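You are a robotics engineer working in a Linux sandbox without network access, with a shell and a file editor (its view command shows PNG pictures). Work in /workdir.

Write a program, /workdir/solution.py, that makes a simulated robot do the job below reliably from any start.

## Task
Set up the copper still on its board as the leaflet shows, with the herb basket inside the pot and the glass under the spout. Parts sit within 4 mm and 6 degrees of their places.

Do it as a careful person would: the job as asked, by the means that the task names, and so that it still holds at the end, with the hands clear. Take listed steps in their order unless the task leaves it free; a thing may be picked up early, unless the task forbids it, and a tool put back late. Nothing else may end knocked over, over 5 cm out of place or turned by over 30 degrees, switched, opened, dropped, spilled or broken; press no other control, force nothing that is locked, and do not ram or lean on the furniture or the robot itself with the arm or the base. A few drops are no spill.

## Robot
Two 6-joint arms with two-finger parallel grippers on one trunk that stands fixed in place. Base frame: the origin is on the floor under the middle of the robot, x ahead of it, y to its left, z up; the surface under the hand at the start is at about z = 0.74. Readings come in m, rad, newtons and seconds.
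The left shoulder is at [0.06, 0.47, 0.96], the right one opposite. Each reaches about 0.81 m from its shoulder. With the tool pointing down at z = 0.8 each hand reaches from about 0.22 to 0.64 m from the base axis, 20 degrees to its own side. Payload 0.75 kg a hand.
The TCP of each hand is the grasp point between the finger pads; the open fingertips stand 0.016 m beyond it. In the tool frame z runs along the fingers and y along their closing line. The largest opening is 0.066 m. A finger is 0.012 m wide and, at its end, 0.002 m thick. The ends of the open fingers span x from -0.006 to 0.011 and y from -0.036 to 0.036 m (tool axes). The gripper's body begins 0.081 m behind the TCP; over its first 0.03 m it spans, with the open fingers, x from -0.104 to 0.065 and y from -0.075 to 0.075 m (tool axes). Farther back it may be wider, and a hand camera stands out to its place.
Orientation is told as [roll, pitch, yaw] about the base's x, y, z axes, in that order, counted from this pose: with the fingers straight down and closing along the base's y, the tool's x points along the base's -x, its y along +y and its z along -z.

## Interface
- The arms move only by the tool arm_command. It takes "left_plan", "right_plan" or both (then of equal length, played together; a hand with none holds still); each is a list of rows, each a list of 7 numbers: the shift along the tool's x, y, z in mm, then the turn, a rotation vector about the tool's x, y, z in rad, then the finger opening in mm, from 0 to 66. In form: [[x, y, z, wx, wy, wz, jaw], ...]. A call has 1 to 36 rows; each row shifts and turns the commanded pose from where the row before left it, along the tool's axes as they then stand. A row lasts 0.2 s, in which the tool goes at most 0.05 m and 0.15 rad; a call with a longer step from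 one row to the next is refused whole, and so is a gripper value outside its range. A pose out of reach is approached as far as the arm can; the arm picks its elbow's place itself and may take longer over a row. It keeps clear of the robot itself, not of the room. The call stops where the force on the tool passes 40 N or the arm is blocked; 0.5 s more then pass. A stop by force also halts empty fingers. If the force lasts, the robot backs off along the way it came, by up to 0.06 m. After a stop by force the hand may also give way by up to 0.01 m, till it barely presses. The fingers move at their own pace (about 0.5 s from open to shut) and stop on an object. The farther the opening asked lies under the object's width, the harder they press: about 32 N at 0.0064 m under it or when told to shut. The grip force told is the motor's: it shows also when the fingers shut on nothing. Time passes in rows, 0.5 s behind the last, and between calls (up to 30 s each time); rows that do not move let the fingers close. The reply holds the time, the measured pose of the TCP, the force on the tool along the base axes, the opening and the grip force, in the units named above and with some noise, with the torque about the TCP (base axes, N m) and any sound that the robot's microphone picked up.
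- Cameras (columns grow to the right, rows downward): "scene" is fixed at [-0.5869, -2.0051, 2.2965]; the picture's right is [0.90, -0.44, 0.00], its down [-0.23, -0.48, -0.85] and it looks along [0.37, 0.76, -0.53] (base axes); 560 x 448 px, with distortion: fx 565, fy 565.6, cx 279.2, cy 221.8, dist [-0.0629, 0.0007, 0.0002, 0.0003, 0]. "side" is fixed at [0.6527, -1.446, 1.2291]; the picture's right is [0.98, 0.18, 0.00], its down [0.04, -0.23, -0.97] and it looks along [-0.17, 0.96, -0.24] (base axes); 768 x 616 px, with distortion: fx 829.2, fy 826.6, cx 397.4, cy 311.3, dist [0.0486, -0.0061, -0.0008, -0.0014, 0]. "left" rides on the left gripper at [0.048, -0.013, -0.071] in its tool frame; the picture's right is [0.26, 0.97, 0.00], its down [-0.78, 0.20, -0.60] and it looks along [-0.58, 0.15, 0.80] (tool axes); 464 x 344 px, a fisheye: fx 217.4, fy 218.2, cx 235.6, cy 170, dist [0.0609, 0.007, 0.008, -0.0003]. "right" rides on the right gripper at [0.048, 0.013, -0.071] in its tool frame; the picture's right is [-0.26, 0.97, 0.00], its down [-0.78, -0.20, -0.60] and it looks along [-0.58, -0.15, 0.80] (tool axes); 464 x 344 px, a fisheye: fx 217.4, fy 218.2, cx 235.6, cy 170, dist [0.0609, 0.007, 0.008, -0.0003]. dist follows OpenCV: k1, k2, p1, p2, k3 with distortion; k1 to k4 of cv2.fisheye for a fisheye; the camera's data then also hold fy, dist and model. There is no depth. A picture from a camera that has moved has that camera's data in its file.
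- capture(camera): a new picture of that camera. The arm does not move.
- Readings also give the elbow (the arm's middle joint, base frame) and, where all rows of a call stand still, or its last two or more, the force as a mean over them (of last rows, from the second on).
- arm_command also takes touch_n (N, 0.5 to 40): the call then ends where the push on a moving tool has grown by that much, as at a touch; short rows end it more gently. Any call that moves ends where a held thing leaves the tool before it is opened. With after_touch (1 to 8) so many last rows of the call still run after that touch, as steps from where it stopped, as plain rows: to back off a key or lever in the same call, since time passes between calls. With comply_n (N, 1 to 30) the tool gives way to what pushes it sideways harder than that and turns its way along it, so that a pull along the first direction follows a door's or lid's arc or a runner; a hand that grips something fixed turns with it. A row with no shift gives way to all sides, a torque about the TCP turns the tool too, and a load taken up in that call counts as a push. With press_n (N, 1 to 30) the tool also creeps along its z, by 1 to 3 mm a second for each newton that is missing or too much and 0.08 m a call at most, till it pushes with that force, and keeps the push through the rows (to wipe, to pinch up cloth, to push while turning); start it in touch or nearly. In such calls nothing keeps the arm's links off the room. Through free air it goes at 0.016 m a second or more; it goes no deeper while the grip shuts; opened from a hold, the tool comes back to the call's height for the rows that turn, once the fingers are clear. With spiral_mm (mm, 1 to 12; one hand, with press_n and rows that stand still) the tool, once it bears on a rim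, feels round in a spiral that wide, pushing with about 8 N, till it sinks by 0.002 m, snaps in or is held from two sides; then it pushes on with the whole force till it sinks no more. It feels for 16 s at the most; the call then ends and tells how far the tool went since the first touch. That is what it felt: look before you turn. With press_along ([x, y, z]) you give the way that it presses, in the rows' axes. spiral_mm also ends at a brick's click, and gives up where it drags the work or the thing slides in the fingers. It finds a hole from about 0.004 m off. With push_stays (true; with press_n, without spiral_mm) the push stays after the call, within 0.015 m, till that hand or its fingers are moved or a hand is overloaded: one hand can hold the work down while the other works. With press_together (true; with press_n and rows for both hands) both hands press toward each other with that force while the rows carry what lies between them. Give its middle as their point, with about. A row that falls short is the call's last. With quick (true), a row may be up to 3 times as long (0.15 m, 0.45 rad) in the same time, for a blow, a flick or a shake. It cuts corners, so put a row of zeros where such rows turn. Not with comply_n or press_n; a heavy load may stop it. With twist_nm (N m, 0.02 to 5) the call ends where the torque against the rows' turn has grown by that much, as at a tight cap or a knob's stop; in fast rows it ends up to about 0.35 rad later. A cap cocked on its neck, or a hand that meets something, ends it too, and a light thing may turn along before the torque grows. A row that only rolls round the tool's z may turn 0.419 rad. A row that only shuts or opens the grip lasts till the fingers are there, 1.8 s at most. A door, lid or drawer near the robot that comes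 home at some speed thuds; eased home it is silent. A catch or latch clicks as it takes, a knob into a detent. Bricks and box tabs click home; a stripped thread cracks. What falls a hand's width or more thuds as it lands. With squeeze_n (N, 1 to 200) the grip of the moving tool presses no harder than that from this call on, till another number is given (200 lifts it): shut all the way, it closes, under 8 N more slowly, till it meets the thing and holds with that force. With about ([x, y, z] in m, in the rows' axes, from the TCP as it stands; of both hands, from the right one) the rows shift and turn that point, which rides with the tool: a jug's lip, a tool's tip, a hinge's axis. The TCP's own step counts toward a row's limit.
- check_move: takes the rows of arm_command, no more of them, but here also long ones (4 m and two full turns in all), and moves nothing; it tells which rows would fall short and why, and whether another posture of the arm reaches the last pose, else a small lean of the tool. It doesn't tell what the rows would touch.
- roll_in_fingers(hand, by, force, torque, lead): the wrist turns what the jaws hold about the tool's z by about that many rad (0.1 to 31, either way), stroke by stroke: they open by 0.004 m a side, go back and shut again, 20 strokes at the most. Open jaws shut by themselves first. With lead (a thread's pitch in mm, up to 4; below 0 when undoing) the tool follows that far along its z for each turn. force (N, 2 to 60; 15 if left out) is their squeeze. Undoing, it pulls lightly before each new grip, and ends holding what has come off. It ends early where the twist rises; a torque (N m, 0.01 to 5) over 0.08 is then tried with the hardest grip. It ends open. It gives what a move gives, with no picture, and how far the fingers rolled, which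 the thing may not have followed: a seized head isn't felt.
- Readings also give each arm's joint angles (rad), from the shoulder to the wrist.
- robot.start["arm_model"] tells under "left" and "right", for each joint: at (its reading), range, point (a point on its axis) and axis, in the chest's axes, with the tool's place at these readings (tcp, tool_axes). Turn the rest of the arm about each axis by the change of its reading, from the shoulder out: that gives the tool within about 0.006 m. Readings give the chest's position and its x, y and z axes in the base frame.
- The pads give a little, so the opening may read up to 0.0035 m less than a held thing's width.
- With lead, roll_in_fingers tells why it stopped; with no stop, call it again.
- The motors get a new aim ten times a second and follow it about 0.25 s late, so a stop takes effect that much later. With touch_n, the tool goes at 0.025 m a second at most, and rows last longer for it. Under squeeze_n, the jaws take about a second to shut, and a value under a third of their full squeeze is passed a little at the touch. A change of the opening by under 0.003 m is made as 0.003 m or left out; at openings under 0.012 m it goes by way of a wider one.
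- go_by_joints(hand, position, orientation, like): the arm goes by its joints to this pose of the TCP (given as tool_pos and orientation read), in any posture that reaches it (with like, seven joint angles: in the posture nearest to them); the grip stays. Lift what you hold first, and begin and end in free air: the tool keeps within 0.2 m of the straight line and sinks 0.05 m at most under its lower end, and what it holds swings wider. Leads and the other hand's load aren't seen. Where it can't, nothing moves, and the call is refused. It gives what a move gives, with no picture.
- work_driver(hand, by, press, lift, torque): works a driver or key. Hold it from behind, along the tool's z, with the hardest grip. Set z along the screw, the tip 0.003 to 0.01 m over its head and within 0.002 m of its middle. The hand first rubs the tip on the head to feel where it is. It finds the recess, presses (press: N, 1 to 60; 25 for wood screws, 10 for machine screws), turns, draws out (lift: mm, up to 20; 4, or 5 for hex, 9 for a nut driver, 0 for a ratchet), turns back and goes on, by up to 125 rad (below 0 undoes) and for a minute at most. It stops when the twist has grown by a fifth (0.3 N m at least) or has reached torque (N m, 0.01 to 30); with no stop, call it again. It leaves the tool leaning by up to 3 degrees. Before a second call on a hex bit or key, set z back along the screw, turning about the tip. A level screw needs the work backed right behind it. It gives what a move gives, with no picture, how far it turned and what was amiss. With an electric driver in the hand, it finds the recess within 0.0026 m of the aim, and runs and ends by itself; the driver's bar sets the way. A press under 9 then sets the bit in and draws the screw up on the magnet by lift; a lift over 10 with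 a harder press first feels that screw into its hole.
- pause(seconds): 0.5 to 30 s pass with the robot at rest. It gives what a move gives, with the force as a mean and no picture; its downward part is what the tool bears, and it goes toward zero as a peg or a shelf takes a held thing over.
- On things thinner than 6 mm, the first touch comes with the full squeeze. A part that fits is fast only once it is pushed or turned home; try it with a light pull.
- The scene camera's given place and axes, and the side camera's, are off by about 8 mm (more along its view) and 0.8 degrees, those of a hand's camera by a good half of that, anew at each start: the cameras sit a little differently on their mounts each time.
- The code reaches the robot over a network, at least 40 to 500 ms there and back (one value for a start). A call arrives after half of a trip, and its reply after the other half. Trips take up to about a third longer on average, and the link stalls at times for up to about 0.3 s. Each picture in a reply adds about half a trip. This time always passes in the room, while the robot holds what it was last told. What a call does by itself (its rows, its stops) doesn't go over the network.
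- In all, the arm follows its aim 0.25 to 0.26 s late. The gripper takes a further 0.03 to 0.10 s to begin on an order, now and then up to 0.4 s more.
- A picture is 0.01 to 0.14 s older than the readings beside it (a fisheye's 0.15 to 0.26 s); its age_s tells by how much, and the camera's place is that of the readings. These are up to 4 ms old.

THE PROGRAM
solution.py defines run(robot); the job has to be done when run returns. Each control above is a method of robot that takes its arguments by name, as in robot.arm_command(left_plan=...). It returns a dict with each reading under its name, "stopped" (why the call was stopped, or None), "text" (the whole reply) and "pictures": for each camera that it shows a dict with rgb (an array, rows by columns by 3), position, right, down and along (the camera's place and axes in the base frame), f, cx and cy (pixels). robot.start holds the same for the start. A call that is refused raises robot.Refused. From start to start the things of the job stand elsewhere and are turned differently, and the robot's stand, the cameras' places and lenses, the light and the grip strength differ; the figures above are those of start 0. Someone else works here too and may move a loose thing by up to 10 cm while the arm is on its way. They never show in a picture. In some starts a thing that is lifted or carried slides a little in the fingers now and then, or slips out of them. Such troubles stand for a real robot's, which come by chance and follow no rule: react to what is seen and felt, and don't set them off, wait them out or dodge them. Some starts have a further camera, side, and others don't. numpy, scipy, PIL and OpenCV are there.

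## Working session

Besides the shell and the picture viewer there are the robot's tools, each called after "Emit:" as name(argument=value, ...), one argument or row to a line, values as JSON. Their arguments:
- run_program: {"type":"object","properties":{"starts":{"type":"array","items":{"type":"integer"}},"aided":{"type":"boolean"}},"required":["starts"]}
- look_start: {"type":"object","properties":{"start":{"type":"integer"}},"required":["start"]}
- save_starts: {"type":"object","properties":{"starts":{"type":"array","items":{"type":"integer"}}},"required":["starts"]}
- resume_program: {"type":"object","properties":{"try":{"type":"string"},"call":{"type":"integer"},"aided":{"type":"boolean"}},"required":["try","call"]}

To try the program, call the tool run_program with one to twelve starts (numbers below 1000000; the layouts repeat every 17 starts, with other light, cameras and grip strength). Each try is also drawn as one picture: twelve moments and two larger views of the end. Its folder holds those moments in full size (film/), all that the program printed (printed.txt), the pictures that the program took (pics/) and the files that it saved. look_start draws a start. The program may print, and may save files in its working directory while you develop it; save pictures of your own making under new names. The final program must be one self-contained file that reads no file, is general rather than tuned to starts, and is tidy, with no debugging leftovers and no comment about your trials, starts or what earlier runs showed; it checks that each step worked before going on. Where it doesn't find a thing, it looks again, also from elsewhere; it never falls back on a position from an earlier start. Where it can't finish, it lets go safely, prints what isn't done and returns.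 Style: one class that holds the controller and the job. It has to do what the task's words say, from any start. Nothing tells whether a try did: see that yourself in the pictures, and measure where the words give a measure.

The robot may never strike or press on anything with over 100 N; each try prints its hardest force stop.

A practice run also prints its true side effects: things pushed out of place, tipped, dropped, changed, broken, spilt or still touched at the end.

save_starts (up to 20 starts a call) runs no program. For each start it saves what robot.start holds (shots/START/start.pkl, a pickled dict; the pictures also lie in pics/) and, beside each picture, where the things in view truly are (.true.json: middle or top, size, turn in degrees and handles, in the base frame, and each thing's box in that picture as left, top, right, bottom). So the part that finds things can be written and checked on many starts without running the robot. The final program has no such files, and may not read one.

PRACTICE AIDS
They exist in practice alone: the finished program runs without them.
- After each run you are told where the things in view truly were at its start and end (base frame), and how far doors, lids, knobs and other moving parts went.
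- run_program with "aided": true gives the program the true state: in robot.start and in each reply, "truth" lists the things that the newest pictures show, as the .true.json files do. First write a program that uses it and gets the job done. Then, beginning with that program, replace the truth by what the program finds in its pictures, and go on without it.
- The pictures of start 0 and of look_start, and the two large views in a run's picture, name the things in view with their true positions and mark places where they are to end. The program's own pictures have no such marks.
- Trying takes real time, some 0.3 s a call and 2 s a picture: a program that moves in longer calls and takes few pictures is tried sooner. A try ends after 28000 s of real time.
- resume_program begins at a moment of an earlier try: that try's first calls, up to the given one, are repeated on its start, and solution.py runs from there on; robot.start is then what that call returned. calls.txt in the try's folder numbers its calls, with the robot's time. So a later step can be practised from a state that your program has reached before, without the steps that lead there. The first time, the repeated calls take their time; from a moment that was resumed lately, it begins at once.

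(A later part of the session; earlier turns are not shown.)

```bash
cd /workdir; cat src/1_*.py src/2_*.py src/3_*.py
```

```text
"""Sets up the copper still on its board, in the order of the leaflet.

The hand cameras are matched against outline models of the parts. One Kalman
filter holds the errors of both arms and the poses of all parts. One hand
carries a part while the other hand's camera watches it go into its seat.
"""
from collections import Counter
from contextlib import suppress
from itertools import product
from types import SimpleNamespace

import cv2
import numpy as np
from scipy.interpolate import CubicSpline
from scipy.linalg import block_diag
from scipy.sparse.csgraph import dijkstra
from scipy.spatial import ConvexHull, cKDTree
from scipy.spatial.transform import Rotation

MM = 1e-3
DEG = np.pi / 180
UP = np.array([0.0, 0.0, 1.0])
TABLE = 0.74


# ---------------------------------------------------------------- frames

def unit(v):
    return v / (np.linalg.norm(v, axis=-1, keepdims=True) + 1e-12)


def skew(v):
    return np.array([[0, -v[2], v[1]], [v[2], 0, -v[0]], [-v[1], v[0], 0]])


def rotation(v):
    return cv2.Rodrigues(np.array(v, float))[0]


def frame(position=(0, 0, 0), axes=np.eye(3)):
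    pose = np.eye(4)
    pose[:3, :3], pose[:3, 3] = axes, position
    return pose


def spin(angle):
    return frame(axes=rotation([0, 0, angle]))


def raised(pose, height):
    return frame(UP * height) @ pose


def inverse(pose):
    return frame(-pose[:3, :3].T @ pose[:3, 3], pose[:3, :3].T)


def apply(pose, points):
    return points @ pose[:3, :3].T + pose[:3, 3]


def nudge(twist):
    """The frame reached by a shift and a rotation vector."""
    return frame(twist[:3], rotation(twist[3:]))


def gap(a, b):
    """The twist that nudges frame a onto frame b."""
    step = inverse(a) @ b
    return np.r_[step[:3, 3], Rotation.from_matrix(step[:3, :3]).as_rotvec()]


def carried(pose):
    """Turns a twist of a frame into the twist of `pose`, which rides on it."""
    back = pose[:3, :3].T
    return np.block([[back, -back @ skew(pose[:3, 3])], [np.zeros((3, 3)), back]])


def heading(pose):
    return np.arctan2(pose[1, 0] - pose[0, 1], pose[0, 0] + pose[1, 1])


def lean(pose):
    return np.arccos(np.clip(pose[2, 2], -1, 1))


def wrapped(angle, period=2 * np.pi):
    return (angle + period / 2) % period - period / 2


def between(a, b, step=0.015, turn=0.1):
    """Frames on the straight way from a to b, without a."""
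    twist = gap(a, b)
    count = int(max(np.linalg.norm(twist[:3]) / step, np.linalg.norm(twist[3:]) / turn)) + 1
    return [a @ nudge(twist * (i + 1) / count) for i in range(count)]


def spread(shift, turn):
    """A pose covariance from deviations in mm and degrees."""
    return np.diag(np.r_[np.ones(3) * shift * MM, np.ones(3) * turn * DEG] ** 2)


# ---------------------------------------------------------------- solids
# A solid has smooth skins, sharp creases and a signed distance. Sizes are given in mm.

def curve(points, density=3):
    points = np.array(points, float)
    length = np.r_[0, np.cumsum(np.linalg.norm(np.diff(points, axis=0), axis=1))]
    at = np.interp(np.arange(density * (len(points) - 1) + 1) / density, np.arange(len(points)), length)
    return [tuple(p) for p in CubicSpline(length, points, bc_type="natural")(at)]


def solid(skins, creases, distance, low, high, faces=()):
    return SimpleNamespace(skins=skins, creases=creases, distance=distance, low=low, high=high, faces=faces)


def turned(outline, hidden=(), at=(0, 0), arc=(0, 360)):
    """A solid of revolution. Its (radius, height) outline runs anticlockwise; `hidden` closes it unseen."""
    p = np.array([*outline, *hidden], float) * MM
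    centre = np.array([*at, 0]) * MM
    radius = p[:, 0].max()
    angles = np.radians(np.linspace(*arc, int(np.clip(round(radius / MM / 6) * 12, 24, 96)) + 1))
    out = np.c_[np.cos(angles), np.sin(angles), 0 * angles]

    def sweep(rows):
        return rows[:, None, :1] * out + rows[:, None, 1:] * UP

    side = np.roll(p, -1, 0) - p
    normal = unit(side[:, ::-1] * [1, -1])
    sharp = (normal * np.roll(normal, 1, 0)).sum(1) < 0.8
    corner = unit(normal + np.roll(normal, 1, 0))
    skins, creases = [], []
    for i in range(len(outline)):
        j, length = (i + 1) % len(p), np.linalg.norm(side[i])
        if j < len(outline) and p[i, 0] + p[j, 0] > 0:
            t = np.linspace(0, 1, int(length / (2 * MM)) + 2)[:, None]
            a, b = (normal[i] if sharp[k] or length > 9 * MM else corner[k] for k in (i, j))
            skins.append((sweep(p[i] + t * side[i]) + centre, sweep(unit(a + t * (b - a)))))
        if sharp[i] and p[i, 0] > 0:
            creases.append((sweep(p[[i]])[0] + centre, sweep(corner[[i]])[0], np.cross(UP, out)))

    cell = 0.25 * MM
    origin = np.array([0, p[:, 1].min() - 12 * MM])
    size = ((p.max(0) + 12 * MM - origin) / cell).astype(int) + 1
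    inside = np.zeros(size[::-1], np.uint8)
    cv2.fillPoly(inside, [np.round((p - origin) / cell * 16).astype(np.int32)], 1, shift=4)
    field = cell * (cv2.distanceTransform(1 - inside, cv2.DIST_L2, 5) - cv2.distanceTransform(inside, cv2.DIST_L2, 5))

    def distance(points):
        x, y, z = (points - centre).T
        place = (np.c_[np.hypot(x, y), z] - origin) / cell
        index = np.clip(np.round(place), 0, size - 1).astype(int)
        result = field[index[:, 1], index[:, 0]] + np.linalg.norm(place - index, axis=1) * cell
        if arc != (0, 360):
            in_gap = (np.degrees(np.arctan2(y, x)) - arc[0]) % 360 > arc[1] - arc[0]
            result[in_gap] = np.maximum(result[in_gap], 2 * MM)
        return result

    return solid(skins, creases, distance,
                 centre + [-radius, -radius, p[:, 1].min()], centre + [radius, radius, p[:, 1].max()])


def ring(inner, outer, bottom, top, **place):
    return turned([(inner, bottom), (outer, bottom), (outer, top), (inner, top)], **place)


def rod(radius, bottom, top, **place):
    return turned([(0, bottom), (radius, bottom), (radius, top), (0, top)], **place)


def tube(path, first_radius, last_radius):
    p, radii = np.array(path, float) * MM, np.linspace(first_radius, last_radius, len(path)) * MM
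    across = unit(np.cross(p[-1] - p[0], p[len(p) // 2] - p[0]))
    inward = np.cross(unit(np.gradient(p, axis=0)), across)
    angles = np.linspace(0, 2 * np.pi, 25)[:, None]
    normals = np.cos(angles) * across + np.sin(angles) * inward[:, None]
    tree = cKDTree(p)

    def distance(points):
        far, nearest = tree.query(points)
        return far - radii[nearest]

    return solid([(p[:, None] + radii[:, None, None] * normals, normals)], [], distance,
                 p.min(0) - radii.max(), p.max(0) + radii.max())


def straight_crease(a, b, outward, spacing=2.5 * MM):
    count = int(np.linalg.norm(b - a) / spacing) + 1
    t = (np.arange(count)[:, None] + 0.5) / count
    return a + t * (b - a), np.tile(unit(outward), (count, 1)), np.tile(unit(b - a), (count, 1))


def convex(corners):
    p = np.array(corners, float) * MM
    hull = ConvexHull(p)
    normals = hull.equations[:, :3]
    creases = [straight_crease(*p[np.delete(face, k)], normals[i] + normals[j])
               for i, (face, others) in enumerate(zip(hull.simplices, hull.neighbors))
               for k, j in enumerate(others) if j > i and normals[i] @ normals[j] < 0.9]
    planes = np.unique(hull.equations.round(9), axis=0)
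    faces = []
    for a, b, c in p[hull.simplices]:
        u, v = np.meshgrid(*(np.linspace(0, 1, int(np.linalg.norm(e - a) / (6 * MM)) + 2) for e in (b, c)))
        faces.append(a + np.outer(u[u + v <= 1], b - a) + np.outer(v[u + v <= 1], c - a))
    return solid([], creases, lambda points: (points @ planes[:, :3].T + planes[:, 3]).max(1),
                 p.min(0), p.max(0), faces)


def slab(length, width, height, bevel):
    """A block with rounded edges."""
    half, radius = np.array([length, width, height]) * MM / 2, bevel * MM
    core, centre = half - radius, UP * half[2]
    around = np.linspace(0, 2 * np.pi, 24, endpoint=False)
    skins = []
    for axis in range(3):
        normals = np.roll(np.c_[0 * around, np.cos(around + 0.1), np.sin(around + 0.1)], axis, 1)[[*range(24), 0]]
        along = np.outer(np.linspace(-core[axis], core[axis], int(core[axis] / (1.2 * MM)) + 2), np.eye(3)[axis])
        skins.append((centre + along[:, None] + np.sign(normals) * core + radius * normals,
                      np.tile(normals, (len(along), 1, 1))))

    def distance(points):
        beyond = np.abs(points - centre) - core
        return np.linalg.norm(np.maximum(beyond, 0), axis=1) + np.minimum(beyond.max(1), 0) - radius

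    top = np.mgrid[-half[0]:half[0]:6 * MM, -half[1]:half[1]:6 * MM, 2 * half[2]:1:1].reshape(3, -1).T
    return solid(skins, [], distance, centre - half, centre + half, [top])


def shape(*solids):
    """Joins solids. `cloud` samples the surface for collision tests."""
    points, normals, links, count = [np.zeros((0, 3))], [np.zeros((0, 3))], [np.zeros((0, 2), int)], 0
    for skin, skin_normals in (skin for s in solids for skin in s.skins):
        index = np.arange(skin[..., 0].size).reshape(skin.shape[:2]) + count
        links += [np.c_[index[:-1].ravel(), index[1:].ravel()], np.c_[index[:, :-1].ravel(), index[:, 1:].ravel()]]
        points.append(skin.reshape(-1, 3))
        normals.append(skin_normals.reshape(-1, 3))
        count += index.size
    crease, outward, along = (np.concatenate([points[0], *(c[k] for s in solids for c in s.creases)]) for k in range(3))
    cloud = np.concatenate([crease, *points, *(face for s in solids for face in s.faces)])
    cloud = cloud[np.unique(np.floor(cloud / (5 * MM)), axis=0, return_index=True)[1]]
    return SimpleNamespace(solids=solids, points=np.concatenate(points), normals=np.concatenate(normals),
                           links=np.concatenate(links), crease=crease, outward=outward, along=along, cloud=cloud,
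                           low=np.min([s.low for s in solids], 0), high=np.max([s.high for s in solids], 0))


def distance_to(model, points, limit=0.03):
    """Signed distances of points from a shape, cut off at `limit`."""
    result = np.full(len(points), limit)
    for s in model.solids:
        near = np.flatnonzero(((points > s.low - limit) & (points < s.high + limit)).all(1))
        if len(near):
            result[near] = np.minimum(result[near], s.distance(points[near]))
    return result


def distance_table(model, cell, limit=0.03):
    """A faster form of distance_to for a shape that is asked often."""
    low = model.low - limit
    size = np.ceil((model.high + limit - low) / cell).astype(int) + 1
    table = distance_to(model, np.indices(size).reshape(3, -1).T * cell + low, limit).reshape(size)
    return lambda points: table[tuple(np.clip(((points - low) / cell + 0.5).astype(int), 0, size - 1).T)]


def contour(model, eye):
    """Points on the outlines and creases seen from `eye`, their normals across the view, and the way out."""
    facing = ((model.points - eye) * model.normals).sum(1)
    i, j = model.links[facing[model.links[:, 0]] * facing[model.links[:, 1]] < 0].T
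    t = (facing[i] / (facing[i] - facing[j]))[:, None]
    points = model.points[i] + t * (model.points[j] - model.points[i])
    normals = unit(model.normals[i] + t * (model.normals[j] - model.normals[i]))
    across = unit(np.cross(model.crease - eye, model.along))
    across *= np.where((across * model.outward).sum(1) < 0, -1, 1)[:, None]
    return np.r_[points, model.crease], np.r_[normals, across], np.r_[normals, model.outward]


def blocked(model, eye, points, margin=0.0):
    """Which of the points the shape hides from `eye`."""
    length = np.linalg.norm(eye - points, axis=1)
    way = (eye - points) / length[:, None] + 1e-12
    hit = np.zeros(len(points), bool)
    for s in model.solids:
        a, b = (s.low - margin - points) / way, (s.high + margin - points) / way
        enter, leave = np.maximum(np.minimum(a, b).max(1), 0), np.minimum(np.maximum(a, b).min(1), length)
        rays = np.flatnonzero((leave > enter) & ~hit)
        t = enter[rays]
        while len(rays):
            room = s.distance(points[rays] + t[:, None] * way[rays]) - margin
            hit[rays[room < 0]] = True
            t = t + np.maximum(room, 0.8 * MM)
            going = (room >= 0) & (t < leave[rays])
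            rays, t = rays[going], t[going]
    return hit


# ---------------------------------------------------------------- the parts
# Each part's frame lies in the middle of its foot, z up.

POT_AT, COOLER_AT, GLASS_AT = (-78.2, 18.1), (81.9, 18.0), (81.9, -55.3)
LEGS = [(46 * np.cos(a), 46 * np.sin(a)) for a in np.radians([90, 210, 330])]
PIPE_SPAN = 160

SHAPES = {
    "board": shape(
        slab(300, 180, 18, 3),
        ring(25.5, 27.8, 18, 23.8, at=POT_AT),
        *[ring(4.4, 7.7, 18, 25.8, at=np.add(POT_AT, leg)) for leg in LEGS],
        ring(19.4, 21.8, 18, 23.8, at=GLASS_AT),
        turned([(0, 18), (33.7, 18), (33.7, 25.9), (16.6, 36.1), (16.5, 40), (21.3, 57.7), (14.8, 81.5), (23, 82.5),
                (44.3, 90.9), (44.3, 100), (0, 100)], at=COOLER_AT),
        ring(41.4, 43.3, 100, 116, at=COOLER_AT, arc=(-79, 259))),
    "burner": shape(turned([(0, 0), (23.4, 0), (24.1, 1.2), *curve([(24.1, 20.7), (20.1, 26), (15, 28.8), (7, 29.3)]),
                            (7, 35.3), (2.9, 35.3), (2.9, 42), (0, 42)])),
    "trivet": shape(ring(42.3, 49.9, 54.4, 66), *[rod(3.3, 0, 54.4, at=leg) for leg in LEGS]),
    "pot": shape(turned([(0, 0), *curve([(40.9, 0), (53.7, 10), (59.3, 24), (60.4, 38), (57.2, 52), (48, 66),
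                                         (35.6, 76.2), (26.4, 80.4)]), (26.4, 104), (24.6, 104)],
                        hidden=[(24.6, 55), (0, 55)])),
    "basket": shape(turned([(0, 0), (23.2, 0), (23.2, 38.2), (27.2, 38.2), (27.2, 39.4), (20.5, 39.4)],
                           hidden=[(20.5, 2), (0, 2)]),
                    turned([(2.2, 34), (2.2, 46), (4.1, 46), (7, 48.3), (7, 61.7), (4.9, 64), (0, 64)],
                           hidden=[(0, 2), (2.2, 2)])),
    "head": shape(turned([(28, 0), (30.1, 0), *curve([(30.1, 16), (38.6, 25), (40.2, 38), (37.1, 51), (25.5, 63),
                                                      (16.2, 73), (10.7, 79.5)]), (10.7, 102), (7.7, 102)],
                         hidden=[(7.7, 70), (0, 70), (0, 45), (28, 40)])),
    "glass": shape(turned([(0, 0), (18, 0), (21.8, 55)], hidden=[(20, 55), (16.5, 7), (0, 7)])),
    "cooler": shape(turned([(0, 0), (39.8, 0), (39.8, 69.5), (41.3, 72.2), (36.7, 72.2)], hidden=[(37, 55), (0, 55)]),
                    turned([(9, 75), (9, 97), (7, 97)], hidden=[(7, 55), (9, 55)]),
                    tube(curve([(0, -39, 9.9), (0, -50, 9.9), (0, -60, 9.7), (0, -67, 8.6), (0, -72.9, 4.9)], 4),
                         3.5, 3.5)),
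    "pipe": shape(turned([(11.8, 74.5), (14.7, 74.5), (14.7, 92.8), (8.6, 103.2), (6.5, 116), (6, 116.2), (6, 136),
                          (3.5, 136)], hidden=[(3.5, 106), (0, 106), (0, 90), (11.8, 90)]),
                  tube(curve([(4, 0, 108), (25, 0, 115.4), (50, 0, 117), (75, 0, 110.8), (100, 0, 100.4),
                              (125, 0, 84.8), (149.7, 0, 60), (160, 0, 36), (PIPE_SPAN, 0, 18)], 10), 7.3, 4.7),
                  turned([(0, 0), (4.8, 0), (4.8, 18)], hidden=[(4, 22), (0, 22)], at=(PIPE_SPAN, 0))),
    "thermometer": shape(turned([(0, 29.7), (15.2, 29.7), (17, 32.2), (17, 40.6), (16, 42), (0, 42)]),
                         turned([(0, 0), (1.2, 0), (2.2, 3.5), (2.2, 29.7), (0, 29.7)])),
    "holder": shape(turned([(0, 0), (20, 0), (20, 4.5), (8.8, 4.5), (8.8, 27), (0, 27)])),
    "rest": shape(slab(220, 60, 12, 3), rod(10.6, 12, 102, at=(-80, 0)), ring(6.3, 13, 12, 24.2, at=(80, 0))),
}

COLOUR_OF = {"board": "dark wood", "rest": "pale wood", "pot": "copper", "cooler": "copper", "head": "copper",
             "pipe": "copper", "trivet": "iron", "basket": "brass", "burner": "brass", "glass": "green",
             "holder": "pale wood", "thermometer": "white"}
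# After what turn about its upright a part looks the same again; the others are round.
PERIOD = {"board": 2 * np.pi, "rest": 2 * np.pi, "pipe": 2 * np.pi, "cooler": 2 * np.pi, "trivet": 2 * np.pi / 3}
LONG = ("board", "rest", "pipe")
PIPE_ON_REST = 12 * MM
SPOUT_BACK = np.array([(0, -48, 15), (0, -58, 15), (0, -68, 13.5)]) * MM


def turns_of(name, step):
    period = PERIOD.get(name, 2 * np.pi)
    return np.arange(0, period - 1e-6, step)


def middle_of(name):
    return (SHAPES[name].low + SHAPES[name].high) / 2


def laid(name, turn):
    """The pose of a part that is turned by a rotation vector and lies on the table, its middle over the origin."""
    pose = frame(axes=rotation(turn)) @ frame(-middle_of(name))
    return raised(pose, TABLE - apply(pose, SHAPES[name].cloud)[:, 2].min())


def stances(name, fallen):
    """The ways in which a part stands on the table, or else may lie there after a fall."""
    if not fallen:
        foot = frame(UP * (TABLE + PIPE_ON_REST * (name == "pipe")))
        return [foot @ spin(angle) for angle in turns_of(name, 6 * DEG)[:None if name in LONG else 1]]
    if name == "pipe":
        return [spin(angle) @ laid(name, [side * np.pi / 2, 0, 0]) for side in (1, -1) for angle in turns_of(name, 0.17)]
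    return [laid(name, [np.pi, 0, 0])] + [spin(angle) @ laid(name, [tilt * DEG, 0, 0])
                                          for tilt in (-40, -65, -90, -115, -140) for angle in np.arange(0, 6.28, 0.35)]


# A thermometer that has toppled may hide its white dial: it lies on the dial, on the rim, or on rim and tip.
TOPPLED = {"thermometer": [np.array([spin(angle) @ laid("thermometer", [tilt * DEG, 0, 0]) for angle in angles])
                           for tilt, angles in ((180, [0]), (90, np.arange(0, 6.28, 0.35)),
                                                (64, np.arange(0, 6.28, 0.35)))]}


# ---------------------------------------------------------------- the arms

HANDS = ("left", "right")
OTHER = {"left": "right", "right": "left"}
SIDE = {"left": 1, "right": -1}
SHOULDER = {hand: np.array([0.06, 0.47 * SIDE[hand], 0.96]) for hand in HANDS}
SENSE = {"left": np.array([-1, 1, 1, -1, 1, -1]), "right": np.ones(6)}
UPPER_ARM, FOREARM, WRIST = np.array([0.06, 0, 0.3]), 0.3, 0.2
LINK_RADIUS = 0.052
CROOK = np.arctan2(UPPER_ARM[0], UPPER_ARM[2])
JOINT_LOW = np.array([-3.054, -1.815, 0.035, -3.054, -1.833, -3.054])
JOINT_HIGH = np.array([3.054, 1.222, 3.107, 3.054, 2.199, 3.054])
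FINGERS_DOWN = np.diag([-1.0, 1, -1])
OPEN = 0.066


def aimed(azimuth, tilt):
    """Tool axes: fingers down, then tilted toward the azimuth; they close level."""
    return rotation([0, 0, azimuth]) @ rotation([0, -tilt, 0]) @ FINGERS_DOWN


def linkage(hand, joints):
    """The tool frame and, for each joint, its axis and a point on it."""
    q = joints * SENSE[hand]
    waist = rotation([0, 0, q[0]])
    elbow = SHOULDER[hand] + waist @ rotation([0, q[1], 0]) @ UPPER_ARM
    forearm = waist @ rotation([0, q[1] + q[2], 0])
    wrist = elbow + FOREARM * forearm[:, 2]
    rolled = forearm @ rotation([0, 0, q[3]])
    axes = rolled @ rotation([0, q[4], 0]) @ rotation([0, 0, q[5]])
    return SimpleNamespace(
        tool=frame(wrist + WRIST * axes[:, 2], axes), elbow=elbow, wrist=wrist,
        axes=np.array([UP, waist[:, 1], waist[:, 1], forearm[:, 2], rolled[:, 1], axes[:, 2]]) * SENSE[hand][:, None],
        points=np.array([SHOULDER[hand], SHOULDER[hand], elbow, wrist, wrist, wrist]))


def joints_for(hand, tools):
    """The joint angles for tool frames, elbow up; an unreachable frame gives a straight arm."""
    wrist = tools[..., :3, 3] - WRIST * tools[..., :3, 2] - SHOULDER[hand]
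    x, y, z = np.moveaxis(wrist, -1, 0)
    upper = np.linalg.norm(UPPER_ARM)
    bend = np.arccos(np.clip((x * x + y * y + z * z - upper ** 2 - FOREARM ** 2) / (2 * upper * FOREARM), -1, 1))
    waist = np.arctan2(y, x)
    pitch = np.arctan2(np.hypot(x, y), z) - np.arctan2(FOREARM * np.sin(bend), upper + FOREARM * np.cos(bend))
    cw, sw, cp, sp = np.cos(waist), np.sin(waist), np.cos(pitch + bend), np.sin(pitch + bend)
    forearm = np.stack([np.stack(row, -1) for row in
                        [(cw * cp, sw * cp, -sp), (-sw, cw, 0 * cw), (cw * sp, sw * sp, cp)]], -2)
    rest = forearm @ tools[..., :3, :3]
    return SENSE[hand] * np.stack([
        waist, pitch - CROOK, bend + CROOK, np.arctan2(rest[..., 1, 2], rest[..., 0, 2]),
        np.arccos(np.clip(rest[..., 2, 2], -1, 1)), np.arctan2(rest[..., 2, 1], -rest[..., 2, 0])], -1)


def strain(joints, spare=0.0):
    """How awkward postures are: infinite at the limits, and near a straight elbow or wrist."""
    bend, wrist = joints[..., 2] - CROOK, joints[..., 4]
    room = np.minimum(joints - JOINT_LOW, JOINT_HIGH - joints).min(-1)
    cost = (6 * np.maximum(1.0 - bend, 0) ** 2 + 8 * np.maximum(0.55 - wrist, 0) ** 2 + (room < 0.04)
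            + 4 * np.maximum(0.5 - room, 0) ** 2 + np.abs(joints) @ [0, 0, 0, 0.03, 0, 0.02])
    return np.where((bend > 0.36 + spare) & (wrist > 0.2 + spare) & (room > 0.012 + 0.6 * spare), cost, np.inf)


def torques_of(chain, centre, mass):
    arms = centre - chain.points
    return 9.8 * mass * (chain.axes[:, 1] * arms[:, 0] - chain.axes[:, 0] * arms[:, 1])


def weight_torques(hand, chain):
    """What the weight of the links asks of each joint, in N m."""
    return (torques_of(chain, (SHOULDER[hand] + chain.elbow) / 2, 0.8) * (np.arange(6) < 2)
            + torques_of(chain, (chain.elbow + chain.wrist) / 2, 0.8) * (np.arange(6) < 3)
            + torques_of(chain, apply(chain.tool, np.array([-0.01, 0, -0.12])), 0.7))


def shoulder_torques(hand, tools, mass):
    """What the arm and a load at the tool ask of the shoulder, in N m, for many tool frames."""
    joints = joints_for(hand, tools) * SENSE[hand]
    outward = np.stack([np.cos(joints[..., 0]), np.sin(joints[..., 0])], -1)
    elbow = np.linalg.norm(UPPER_ARM) * np.sin(joints[..., 1] + CROOK)
    wrist, palm, load = ((((tools @ [0, 0, -back, 1])[..., :2] - SHOULDER[hand][:2]) * outward).sum(-1)
                         for back in (WRIST, 0.12, 0))
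    return 9.8 * (0.8 * elbow + 0.4 * wrist + 0.7 * palm + mass * load)


def servo_lag(weight, load):
    """How far a joint's aim has to lead it: the middle of its band of friction, and half that band's width."""
    middle = -np.array([0, 2, 2, 0, 1, 0]) - [0, 3.4, 3, 0, 0, 0] * weight - [0, 3.8, 4.4, 100, 27, 96] * load
    band = np.array([2.3, 7.5, 6.5, 2.5, 3, 1]) + [0, 1.85, 0, 0, 0, 0] * np.abs(weight + load)
    return middle / 1000, band / 1000


# The finger on the tool's +y side; y counts from the opening at the fingertips.
FINGER_PIECES = [
    [(-2, 0, 16), (8, 0, 16), (-2, 2, 16), (8, 2, 16), (19, 5.5, -38), (19, 25.7, -38),
     (-27, 7, -54), (-27, 14, -54), (-12, 26, -54), (19, 31, -54)],
    [(x, y, z) for x, z in [(19.5, -38), (24, -45), (26, -52), (24, -58), (0, -58)] for y in (6.5, 31)],
    [(x, y, z) for x in (-28, 20) for y in (7, 34) for z in (-54, -90)],
]
FINGER_EDGES = [  # two ends and the way out of the finger
    [(-1.8, 0, 16), (-26.9, 7, -53), (-1, -1, 0)],
    [(-2, 0, 16), (7.9, 0.1, 16), (0, -1, 1)],
    [(8, 2.1, 16), (18.6, 25.7, -37.9), (1, 1, 0.5)],
    [(9.7, 6.4, -43.6), (4.6, 3.5, -17), (-1, -1, 0)],
]


def finger(side):
    mirror = np.array([1, side, 1])
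    model = shape(*[convex(np.array(piece) * mirror) for piece in FINGER_PIECES])
    model.hulls = [np.concatenate([crease[0] for crease in s.creases]) for s in model.solids]
    return model


def finger_edges(width):
    """The straight edges of both fingers, by which a hand's camera finds its own place."""
    creases = [straight_crease(*(np.array([a, b]) * MM + [0, width / 2, 0]) * [1, side, 1],
                               np.array(out) * [1, side, 1], 1.5 * MM)
               for a, b, out in FINGER_EDGES for side in (1, -1)]
    model = shape(solid([], creases, None, np.zeros(3), np.zeros(3)))
    model.solids = ()
    return model


FINGER = {side: finger(side) for side in (1, -1)}
PALM_PIECES = [  # the rail, the wrist, the camera on its bracket, and the fisheye
    [(x, y, z) for x in (-32, 28) for y in (-75, 75) for z in (-100, -81)],
    [(x, y, z) for x in (-32, 28) for y in (-30, 30) for z in (-215, -100)],
    [(x, y, z) for x, z in [(-30, -112), (-30, -146), (-100, -100), (-112, -128), (-75, -146)] for y in (-23, 23)],
    [(x, y, z) for x, z in [(66, -79), (56, -66), (28, -80), (28, -90), (50, -89)] for y in (-24, 24)],
]
PALM = shape(*map(convex, PALM_PIECES))
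PALM_CORNERS = np.concatenate(PALM_PIECES) * MM
FINGER_CORNERS = np.concatenate(FINGER_PIECES) * MM


def hand_pieces(tool, width):
    """The shapes of a hand, each with its frame."""
    return [(PALM, tool)] + [(FINGER[side], tool @ frame([0, side * width / 2, 0])) for side in (1, -1)]


FINGER_DISTANCE = distance_table(FINGER[1], 1.5 * MM)
PALM_DISTANCE = distance_table(PALM, 2 * MM)


def hand_room(tool, width, points):
    """The least distance of points from a hand."""
    local = apply(inverse(tool), points)
    local = local[((local > PALM.low - 0.03) & (local < [0.095, 0.105, 0.045])).all(1)]
    if not len(local):
        return 0.03
    beside = np.c_[local[:, 0], np.abs(local[:, 1]) - width / 2, local[:, 2]]
    return min(PALM_DISTANCE(local).min(), FINGER_DISTANCE(beside).min())


def finger_corners(width):
    corners = FINGER_CORNERS + [0, width / 2, 0]
    return np.r_[corners, corners * [1, -1, 1]]
```

```bash
cd /workdir; cat src/4_*.py src/5_*.py
```

```text
# ---------------------------------------------------------------- pictures

def project(lens, points):
    """Fisheye pixels of points given in the camera's frame."""
    radius = np.hypot(points[..., 0], points[..., 1]) + 1e-12
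    angle = np.arctan2(radius, points[..., 2])
    a2, (k1, k2, k3, k4) = angle * angle, (float(k) for k in lens["dist"])
    scale = angle * (1 + a2 * (k1 + a2 * (k2 + a2 * (k3 + a2 * k4)))) / radius
    return np.stack([lens["f"] * scale * points[..., 0] + lens["cx"],
                     lens["fy"] * scale * points[..., 1] + lens["cy"]], -1)


def camera_frame(picture):
    axes = np.transpose([picture["right"], picture["down"], picture["along"]])
    return frame(picture["position"], Rotation.from_matrix(axes).as_matrix())


def sample(image, pixels, how=cv2.INTER_LINEAR):
    return cv2.remap(image, pixels.astype(np.float32), None, how)


def make_view(picture):
    image = picture["rgb"].astype(np.float32)
    rows, columns = np.indices(image.shape[:2])
    lit = np.hypot(columns - picture["cx"], rows - picture["cy"]) < 1.17 * picture["f"]
    lit[:2], lit[-2:], lit[:, :2], lit[:, -2:] = False, False, False, False
    return SimpleNamespace(lens=picture, image=image, usable=lit.astype(np.uint8), edges={})


def mask_fingers(view, mount, width):
    hidden = np.zeros_like(view.usable)
    for model, pose in hand_pieces(inverse(mount), width)[1:]:
        for hull in model.hulls:
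            pixels = np.round(project(view.lens, apply(pose, hull))).astype(np.int32)
            cv2.fillConvexPoly(hidden, cv2.convexHull(pixels), 1)
    view.usable = view.usable & (1 - cv2.dilate(hidden, np.ones((5, 5))))
    view.edges = {}


def in_view(view, points):
    """Which points, given in the camera's frame, fall on usable pixels."""
    if not len(points):
        return np.zeros(0, bool)
    return sample(view.usable, project(view.lens, points)[None], cv2.INTER_NEAREST)[0] > 0


def visible_edges(view, model, pose, others, spacing=3.0):
    """Unhidden edge points of a shape at `pose` in the camera's frame, and their normals."""
    eye = inverse(pose)[:3, 3]
    points, normals, outward = contour(model, eye)
    keep = np.flatnonzero(in_view(view, apply(pose, points)))
    lifted = points + 0.45 * MM * outward + 0.3 * MM * normals + 1.2 * MM * unit(eye - points)
    keep = keep[~blocked(model, eye, lifted[keep])]
    cells = (project(view.lens, apply(pose, points[keep])) / spacing).astype(int) @ [1, 4096]
    keep = keep[np.unique(cells, return_index=True)[1]]
    for other, other_pose, margin in others:
        step = inverse(other_pose) @ pose
        keep = keep[~blocked(other, apply(step, eye), apply(step, lifted[keep]), margin)]
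    return points[keep], normals[keep]


def edge_strength(view, blur):
    """How near each pixel lies to an edge, from 0 to 255, for eight directions of its normal."""
    if blur not in view.edges:
        smooth = cv2.GaussianBlur(view.image, None, 0.7)
        dx, dy = (cv2.Sobel(smooth, cv2.CV_32F, 1 - k, k, scale=1 / 8) for k in (0, 1))
        xx, xy, yy = (dx * dx).sum(2), (dx * dy).sum(2), (dy * dy).sum(2)
        size, angle = np.sqrt(xx + yy), np.arctan2(2 * xy, xx - yy) / 2
        pixels = np.dstack(np.indices(size.shape)[::-1])
        step = np.dstack([np.cos(angle), np.sin(angle)])
        crest = (size >= sample(size, pixels + step)) & (size >= sample(size, pixels - step)) & (view.usable > 0)
        layers = []
        for k in range(8):
            along = crest & (np.abs(wrapped(angle - k * np.pi / 8, np.pi)) < 0.33)
            near = [cv2.distanceTransform((~(along & (size > level))).astype(np.uint8), cv2.DIST_L2, 3)
                    for level in (5, 12)]
            layers.append(np.minimum(near, 1e3))
        for width in (1.3, 3.0):
            view.edges[width] = np.array([255 * np.exp(-0.5 * (near / width) ** 2).mean(0) for near in layers], np.uint8)
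    return view.edges[blur]


def edge_scores(view, pose, points, normals, twists, blur):
    """The mean edge strength under a contour, for each of many twists of its pose."""
    turns = pose[:3, :3] @ Rotation.from_rotvec(twists[:, 3:]).as_matrix()
    moved = (points @ turns.transpose(0, 2, 1) + apply(pose, twists[:, None, :3])).astype(np.float32)
    across = project(view.lens, apply(pose, points + MM * normals)) - project(view.lens, apply(pose, points))
    layer = np.round(np.arctan2(across[:, 1], across[:, 0]) / (np.pi / 8)).astype(int) % 8
    pixels = np.clip(np.round(project(view.lens, moved)).astype(int), 0, np.array(view.usable.shape[::-1]) - 1)
    return edge_strength(view, blur)[layer, pixels[..., 1], pixels[..., 0]].mean(1) / 255


def resolution(view, pose, points):
    """Pixels per metre at each point; up close, no finer than the shapes are true."""
    return np.minimum(view.lens["f"] / np.linalg.norm(apply(pose, points), axis=1), 1.6 / MM)


def edge_candidates(view, pose, points, normals, reach):
    """For each contour point, the offsets in pixels and the weights of the picture's edges across it."""
    middle = apply(pose, points)
    across = normals @ pose[:3, :3].T / resolution(view, pose, points)[:, None]
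    along = np.cross(unit(middle), across)
    steps = np.arange(-reach - 1, reach + 1.01, 0.5)
    line = middle[:, None] + steps[:, None] * across[:, None]
    pixels = [project(view.lens, line + s * along[:, None]) for s in (-1, 0, 1)]
    colours = sum(sample(view.image, p, cv2.INTER_CUBIC) for p in pixels) / 3
    slope = np.linalg.norm(colours[:, 2:] - colours[:, :-2], axis=-1)
    before, peak, after = slope[:, :-2], slope[:, 1:-1], slope[:, 2:]
    offsets = steps[2:-2] + 0.25 * (before - after) / np.minimum(before - 2 * peak + after, -1e-6)
    usable = sample(view.usable, pixels[1], cv2.INTER_NEAREST)[:, 2:-2] > 0
    peak = np.where((peak > before) & (peak >= after) & usable, peak, 0)
    best = np.argsort(-peak, 1)[:, :3]
    peak = np.take_along_axis(peak, best, 1)
    weights = np.minimum(peak / 16, 1) ** 2 * np.sqrt(peak / (peak[:, :1] + 1e-6))
    return np.take_along_axis(offsets, best, 1), weights


def pixel_slopes(view, pose, points, normals):
    """How far each contour point moves across its edge, in pixels, for a twist of the pose."""
    return resolution(view, pose, points)[:, None] * np.c_[normals, np.cross(points, normals)]


def coarse_twist(view, pose, points, normals, prior, doubt):
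    """Searches the twists that the prior allows for the one that lays the contour on edges."""
    random = np.random.default_rng(0)
    pick = random.permutation(len(points))[:140]
    root = np.linalg.cholesky(prior)
    draws = random.normal(size=(int(np.clip(60 * doubt ** 1.5, 200, 3000)), 6)) * 1.3
    draws[0] = 0
    scatter = min(0.5, 3 / doubt)
    for blur in (3.0, 3.0, 3.0, 1.3, 1.3):
        scores = edge_scores(view, pose, points[pick], normals[pick], draws @ root.T, blur)
        best = draws[np.argsort(0.002 * (draws ** 2).sum(1) - scores)[:12]]
        draws = np.r_[best, np.repeat(best, 25, 0) + scatter * random.normal(size=(300, 6))]
        scatter *= 0.7
    return root @ best[0]


def fit_in_views(model, pose, views, screens, deviations):
    """Searches round a pose, shifting a shape and turning it about its middle, for edges in several views at once."""
    random, middle = np.random.default_rng(0), (model.low + model.high) / 2
    for scale in (1, 1, 0.7, 0.5, 0.35, 0.25, 0.15, 0.1):
        twists = scale * deviations * random.normal(size=(400, 6))
        twists[0] = 0
        twists[:, :3] += middle - Rotation.from_rotvec(twists[:, 3:]).apply(middle)
        scores = np.zeros(len(twists))
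        for view, others in zip(views, screens):
            local = inverse(view.camera) @ pose
            points, normals = visible_edges(view, model, local, others, 5.0)
            if len(points) > 8:
                scores += edge_scores(view, local, points, normals, twists, 3.0 if scale > 0.3 else 1.3)
        pose = pose @ nudge(twists[np.argsort(-scores)[:3]].mean(0))
    return pose


def fit_shape(view, model, pose, prior, others=()):
    """Fits a shape's pose in the camera's frame to the picture's edges, given a covariance for it."""
    points, normals = visible_edges(view, model, pose, others)
    if len(points) < 14:
        return None
    slopes = pixel_slopes(view, pose, points, normals)
    doubt = np.sqrt(((slopes @ prior) * slopes).sum(1).mean())
    start, stiffness = pose, np.linalg.inv(prior)
    stages = [(3, (1.3, 0.9, 0.7, 0.7))]
    if doubt > 1.5:
        pose = pose @ nudge(coarse_twist(view, pose, points, normals, prior, doubt))
        stages = [(6, (3, 2.2, 1.6))] * (2 if doubt > 8 else 1) + stages
    for reach, widths in stages:
        if pose is not start:
            points, normals = visible_edges(view, model, pose, others)
            if len(points) < 14:
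                return None
        offsets, weights = edge_candidates(view, pose, points, normals, reach)
        # A seventh unknown lets the whole outline swell, as blur and glare make it do.
        slopes = np.c_[pixel_slopes(view, pose, points, normals), np.ones(len(points))]
        step, so_far = np.zeros(7), gap(start, pose)
        for width in widths:
            match = weights * np.exp(-0.5 * ((offsets - (slopes @ step)[:, None]) / width) ** 2)
            trust = match.sum(1) / (match.sum(1) + 0.15)
            target = (match * offsets).sum(1) / (match.sum(1) + 1e-9)
            weighted = slopes.T * trust / (0.4 + width) ** 2
            information = weighted @ slopes + np.diag([0, 0, 0, 0, 0, 0, 16])
            step = np.linalg.solve(information + block_diag(stiffness, 0),
                                   weighted @ target - np.r_[stiffness @ so_far, 0])
        pose = pose @ nudge(step[:6])
    total = gap(start, pose)
    return SimpleNamespace(
        pose=pose, count=len(points), support=np.minimum(match.sum(1), 1).mean(), pull=stiffness @ total,
        surprise=np.sqrt(total @ stiffness @ total), doubt=doubt,
        information=information[:6, :6] - np.outer(information[6, :6], information[6, :6]) / information[6, 6])


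# Colours against the table's: log(red / green), log(green / blue), log(brightness), and their deviations.
COLOURS = {
    "dark wood": [(0.27, 0.19, -0.5), (0.08, 0.1, 0.3)],
    "pale wood": [(0.16, 0.27, 0.0), (0.06, 0.08, 0.25)],
    "copper": [(0.52, 0.42, -0.55), (0.17, 0.15, 0.6)],
    "brass": [(0.18, 0.65, -0.42), (0.09, 0.22, 0.5)],
    "iron": [(0.02, 0.0, -1.0), (0.08, 0.08, 0.35)],
    "green": [(-0.27, 0.09, -0.33), (0.13, 0.1, 0.3)],
    "white": [(-0.05, -0.08, 0.38), (0.07, 0.08, 0.15)],
}
CELL = 4 * MM


def colour_features(view):
    """The picture's colours against those of the bare table, or None if it shows too little table."""
    smooth = np.log(cv2.GaussianBlur(view.image, None, 0.8) + 8)
    table = np.mgrid[0.28:0.72:0.01, -0.6:0.6:0.01, TABLE:1:1].reshape(3, -1).T
    table = apply(inverse(view.camera), table)
    table = table[in_view(view, table)]
    if len(table) < 100:
        return None
    colours = sample(smooth, project(view.lens, table)[None])[0]
    tint = np.ptp(colours, axis=1)
    red, green, blue = np.moveaxis(smooth - np.median(colours[tint < np.percentile(tint, 60)], 0), -1, 0)
    return np.dstack([red - green, green - blue, (red + green + blue) / 3])


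def colour_volumes(views, colours, low, high):
    """For each colour, how much the views show it along their rays through each cell over the table."""
    size = np.ceil((high - low) / CELL).astype(int)
    cells = np.moveaxis(np.indices(size, np.float32), 0, -1) * np.float32(CELL) + np.float32(low)
    sums = {colour: np.zeros(size, np.float32) for colour in colours}
    weights = np.full(size, 0.1, np.float32)
    for view in views:
        features = colour_features(view)
        if features is None:
            continue
        deviations = {colour: (features - np.float32(COLOURS[colour][0])) / np.float32(COLOURS[colour][1])
                      for colour in colours}
        likeness = {colour: np.exp(-0.25 * (off ** 4).sum(-1) ** 0.7) for colour, off in deviations.items()}
        back = np.float32(inverse(view.camera))
        for i, layer in enumerate(cells):
            local = apply(back, layer)
            pixels = project(view.lens, local)
            weight = sample(view.usable, pixels, cv2.INTER_NEAREST) / (0.4 + 8 * (local ** 2).sum(-1))
            weights[i] += weight
            for colour in colours:
                sums[colour][i] += weight * sample(likeness[colour], pixels)
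    return {colour: total / weights for colour, total in sums.items()}


def likely_places(model, poses, volume, low, count):
    """The poses at which a shape is best filled by a colour and not surrounded by it."""
    random = np.random.default_rng(0)
    around = random.uniform(model.low - 0.014, model.high + 0.014, (3000, 3))
    around = around[np.abs(distance_to(model, around) - 0.011) < 0.003][:150]
    inside = random.uniform(model.low, model.high, (40000, 3))
    inside = inside[distance_to(model, inside) < 0][:150]
    pad = int(np.linalg.norm(np.maximum(model.high, -model.low)) / CELL) + 6
    layers = np.ascontiguousarray(np.pad(volume, [(pad, pad), (pad, pad), (0, 0)]).transpose(2, 0, 1))
    rows, columns, levels = volume.shape
    scores = np.zeros((len(poses), rows, columns), np.float32)
    for score, pose in zip(scores, poses):
        for points, sign in ((inside, 1), (around, -1)):
            cells = np.round((apply(pose, points) - UP * low[2]) / CELL).astype(int)
            cells = cells[(cells[:, 2] >= 0) & (cells[:, 2] < levels)]
            for i, j, k in cells:
                score += sign / len(cells) * layers[k, pad + i:pad + i + rows, pad + j:pad + j + columns]
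    places = []
    while len(places) < count and scores.max() > 0.03:
        best, i, j = np.unravel_index(scores.argmax(), scores.shape)
        places.append((scores[best, i, j], frame([low[0] + i * CELL, low[1] + j * CELL, 0]) @ poses[best]))
        alike = [np.linalg.norm(gap(poses[best], pose)[3:]) < 0.4 for pose in poses]
        scores[alike, max(i - 5, 0):i + 6, max(j - 5, 0):j + 6] = 0
    return places


# ---------------------------------------------------------------- grasps and viewpoints

PAD = np.array([3, 0, 9]) * MM  # where in the tool frame a part is gripped
BACK_OFF = 0.05
HOVER = 0.018
LEAST_RELEASE = 0.005  # the least by which the fingers open to let go
GRAZE = -0.0025  # the shapes are generous, so this much overlap will do as a last resort
STOPOVER_COST = 2.0
TABLE_EDGE = 0.22
AZIMUTHS = np.arange(0, 360, 7.5) * DEG
FINE_TURNS = np.arange(0, 360, 3.75) * DEG
TILTS = np.arange(-15, 91, 7.5) * DEG
RESCUE = 1.5  # the cost of a grasp that is meant for a part that has fallen over


def grasp_at(point, axes):
    return frame(np.array(point) * MM, axes) @ frame(-PAD)


def upright_grasps(height, width, cost=0.0, round_part=True, azimuths=AZIMUTHS, tilts=TILTS):
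    """Grasps on an upright cylinder. Those of one kind are the same grasp if the part is turned."""
    return [(grasp_at((0, 0, height), aimed(azimuth, tilt)), width, (height, tilt, round_part or azimuth), cost)
            for azimuth in azimuths for tilt in tilts]


def rescue_grasps(height, width):
    """Grasps on a cylinder from its side and from its foot."""
    return upright_grasps(height, width, RESCUE, azimuths=AZIMUTHS[::2], tilts=np.arange(60, 181, 15) * DEG)


def ring_grasps(radius, height, width, tilts=TILTS):
    """Grasps across the wall of a ring that stands on three legs."""
    return [(grasp_at((radius * np.cos(angle), radius * np.sin(angle), height), aimed(angle + side * np.pi / 2, tilt)),
             width, (tilt, side, i % (len(AZIMUTHS) // 3)), min(0.5 * tilt ** 2, RESCUE))
            for i, angle in enumerate(AZIMUTHS) for side in (1, -1) for tilt in tilts]


def bar_grasps(point, slope, width, cost):
    """Grasps on a bar that runs along x and rises by `slope` degrees."""
    bar, grasps = np.array([np.cos(slope * DEG), 0, np.sin(slope * DEG)]), []
    for azimuth in AZIMUTHS[::2]:
        for tilt in TILTS[TILTS > 0]:
            along = aimed(azimuth, tilt)[:, 2]
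            for side in (1, -1):
                closing = side * unit(np.cross(along, bar))
                if abs(along @ bar) < 0.93:
                    grasps.append((grasp_at(point, np.c_[np.cross(closing, along), closing, along]), width,
                                   (tilt, azimuth, side, point[0]), cost + 0.4 * (along @ bar) ** 2))
    return grasps


def tippings(radius, angle):
    """A round foot tipped over its edge, in eight directions."""
    edge = frame([radius * MM, 0, 0])
    tipped = edge @ frame(axes=rotation([0, angle * DEG, 0])) @ inverse(edge)
    return [spin(way) @ tipped @ spin(-way) for way in np.arange(8) * np.pi / 4]


def part(name, grasps, mass, centre, support, seat, entry, leads=((0, 0, 0),), play=8, tips=()):
    """A part goes `entry` deep into its seat, its `leads` first. Each finger stands `play` off before it shuts.

    Where there is no room for the hand, it may be let go in one of the poses `tips`, from which it rights itself.
    """
    frames, widths, kinds, costs = zip(*grasps)
    index = {kind: i for i, kind in enumerate(dict.fromkeys(kinds))}
    widths = np.array(widths) * MM
    return SimpleNamespace(
        name=name, frames=np.array(frames), width=widths, opening=np.minimum(widths + 2 * play * MM, OPEN),
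        kind=np.array([index[kind] for kind in kinds]), cost=np.array(costs, float), checked=False, mass=mass,
        centre=np.array(centre) * MM, support=support, seat=np.array(seat) * MM, entry=entry * MM,
        leads=np.array(leads) * MM, tips=[np.eye(4), *tips])


PARTS = {entry.name: entry for entry in [  # in the order of the leaflet
    part("burner", upright_grasps(20, 47.8) + upright_grasps(24, 47.8, 0.5) + rescue_grasps(10, 47.8),
         0.08, (0, 0, 15), "board", (*POT_AT, 18), 6, play=6),
    part("trivet", ring_grasps(46, 60.5, 8) + ring_grasps(46, 57, 8, np.radians([120, 150, 180])),
         0.12, (0, 0, 52), "board", (*POT_AT, 18), 8, [(*leg, 0) for leg in LEGS]),
    part("pot", upright_grasps(93, 53) + rescue_grasps(95, 53), 0.25, (0, 0, 42), "trivet", (0, 0, 58), 8),
    part("basket", upright_grasps(57, 14) + rescue_grasps(17, 46.4), 0.03, (0, 0, 25), "pot", (0, 0, 66), 38),
    part("head", upright_grasps(92, 21) + rescue_grasps(94, 21), 0.12, (0, 0, 42), "pot", (0, 0, 92), 13.5),
    part("glass", upright_grasps(44, 41.2) + upright_grasps(51, 42, 0.3, azimuths=FINE_TURNS) + rescue_grasps(12, 37.6),
         0.04, (0, 0, 24), "board", (*GLASS_AT, 18), 6, play=6, tips=tippings(18, 8) + tippings(18, 13)),
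    part("cooler", upright_grasps(90, 17.8, round_part=False),
         0.25, (0, -2, 35), "board", (*COOLER_AT, 100), 16, [(0, 20, 0), (0, -20, 0)]),
    part("pipe", bar_grasps((52, 0, 116.8), -7, 13.2, 0) + bar_grasps((28, 0, 116), 10, 13.9, 0.7)
         + bar_grasps((85, 0, 107.1), -22, 12.3, 0.7),
         0.07, (55, 0, 92), "head", (0, 0, 12), 17, [(0, 0, 74.5), (PIPE_SPAN, 0, 0)]),
    part("thermometer", upright_grasps(36.5, 34) + rescue_grasps(12, 4.4),
         0.02, (0, 0, 35), "pipe", (0, 0, 116), 20, play=6),
]}
# What has to come off before a part can be moved.
COVERS = {"burner": ["trivet"], "trivet": ["pot"], "pot": ["head", "basket"], "basket": ["head"], "head": ["pipe"],
          "cooler": ["pipe"], "pipe": ["thermometer"]}


def backed(tool, distance=BACK_OFF):
    return tool @ frame(-UP * distance)


def same_turns(name):
    """The turns about its upright that leave a part as it is."""
    return [spin(angle) for angle in (np.arange(0, 6.28, PERIOD[name]) if name in PERIOD else FINE_TURNS)]


def best_of_kind(name, costs):
    """For each grasp, the least cost among those of its kind."""
    kinds = PARTS[name].kind
    least = np.full(kinds.max() + 1, np.inf)
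    np.minimum.at(least, kinds, costs)
    return least[kinds]


def graspable(name):
    """A part's grasps, with those ruled out in which the hand would meet the part itself."""
    grasps, cloud = PARTS[name], SHAPES[name].cloud
    if not grasps.checked:
        for i, tool in enumerate(grasps.frames):
            way_in = [hand_room(backed(tool, back), grasps.opening[i], cloud) for back in (0, 0.012, 0.025)]
            if hand_room(tool, grasps.width[i] + 4 * MM, cloud) < 0 or min(way_in) < 2 * MM:
                grasps.cost[i] = np.inf
        grasps.checked = True
    return grasps


def free_air(points, fence=0.70):
    """The least distance of points from the table, the robot's platform and the leaflet's stand."""
    x, y, z = points.T
    leaflet = np.maximum(0.87 * (fence + 0.55 * (z - TABLE) - x), np.abs(y) - 0.42)
    return min(z.min() - TABLE, np.maximum(x - 0.22, z - 0.91).min(), leaflet.min(), 0.84 - x.max())


def free_spots(name, scene):
    """Points on the table with room for a part."""
    radius = np.abs([SHAPES[name].low[:2], SHAPES[name].high[:2]]).max() * (0.75 if name == "pipe" else 1)
    spots = np.mgrid[0.3:0.67:0.02, -0.44:0.45:0.02, TABLE:1:1].reshape(3, -1).T
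    clear = cKDTree(scene[:, :2]).query(spots[:, :2])[0] - radius
    return spots[(clear > 0.015) & (spots[:, 0] - radius > TABLE_EDGE + 0.01)]


def arm_cloud(hand, tool, width, step=3):
    """Points on the surface of a whole arm."""
    chain = linkage(hand, joints_for(hand, tool))
    links = np.r_[np.linspace(SHOULDER[hand], chain.elbow, 12), np.linspace(chain.elbow, chain.wrist, 16)]
    around = unit(np.delete(np.indices((3, 3, 3)).reshape(3, -1).T - 1.0, 13, 0)) * LINK_RADIUS
    return np.concatenate([(links[:, None] + around).reshape(-1, 3)]
                          + [apply(pose, model.cloud[::step]) for model, pose in hand_pieces(tool, width)])


def room(hand, tool, width, scene, load=None):
    """The least distance of a hand, its forearm and its load (a shape and its pose in the hand) from all else."""
    least = min(hand_room(tool, width, scene), free_air(apply(tool, finger_corners(width)), 0.8),
                free_air(apply(tool, PALM_CORNERS)))
    high = scene[scene[:, 2] > 0.9]
    if len(high):
        chain = linkage(hand, joints_for(hand, tool))
        along = chain.wrist - chain.elbow
        nearest = chain.elbow + np.outer(np.clip((high - chain.elbow) @ along / FOREARM ** 2, 0, 1.05), along)
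        least = min(least, np.linalg.norm(high - nearest, axis=1).min() - LINK_RADIUS)
    if load:
        model, pose = load[0], tool @ load[1]
        local = apply(inverse(pose), scene)
        local = local[((local > model.low - 0.03) & (local < model.high + 0.03)).all(1)]
        least = min(least, distance_to(model, local).min(initial=0.03), free_air(apply(pose, model.cloud[::4]), 0.8))
    return least


def viewpoints(mount, target, distances):
    """Tool frames from which the camera has a target over the fingers, and the ways in which it then looks."""
    axes = np.array([aimed(azimuth, tilt) for azimuth in AZIMUTHS[::2] for tilt in TILTS[2::2]])
    rays = [mount[:3, :3] @ unit(np.array([side, up, 1])) for side, up in ((-0.5, -0.62), (0, -0.4), (0.5, -0.62))]
    axes, ways = np.tile(axes, (len(rays), 1, 1)), np.concatenate([axes @ ray for ray in rays])
    tools = np.tile(np.eye(4), (len(distances), len(axes), 1, 1))
    tools[..., :3, :3] = axes
    tools[..., :3, 3] = target - np.multiply.outer(distances, ways) - axes @ mount[:3, 3]
    return tools.reshape(-1, 4, 4), np.tile(ways, (len(distances), 1)), np.repeat(distances, len(axes))
```

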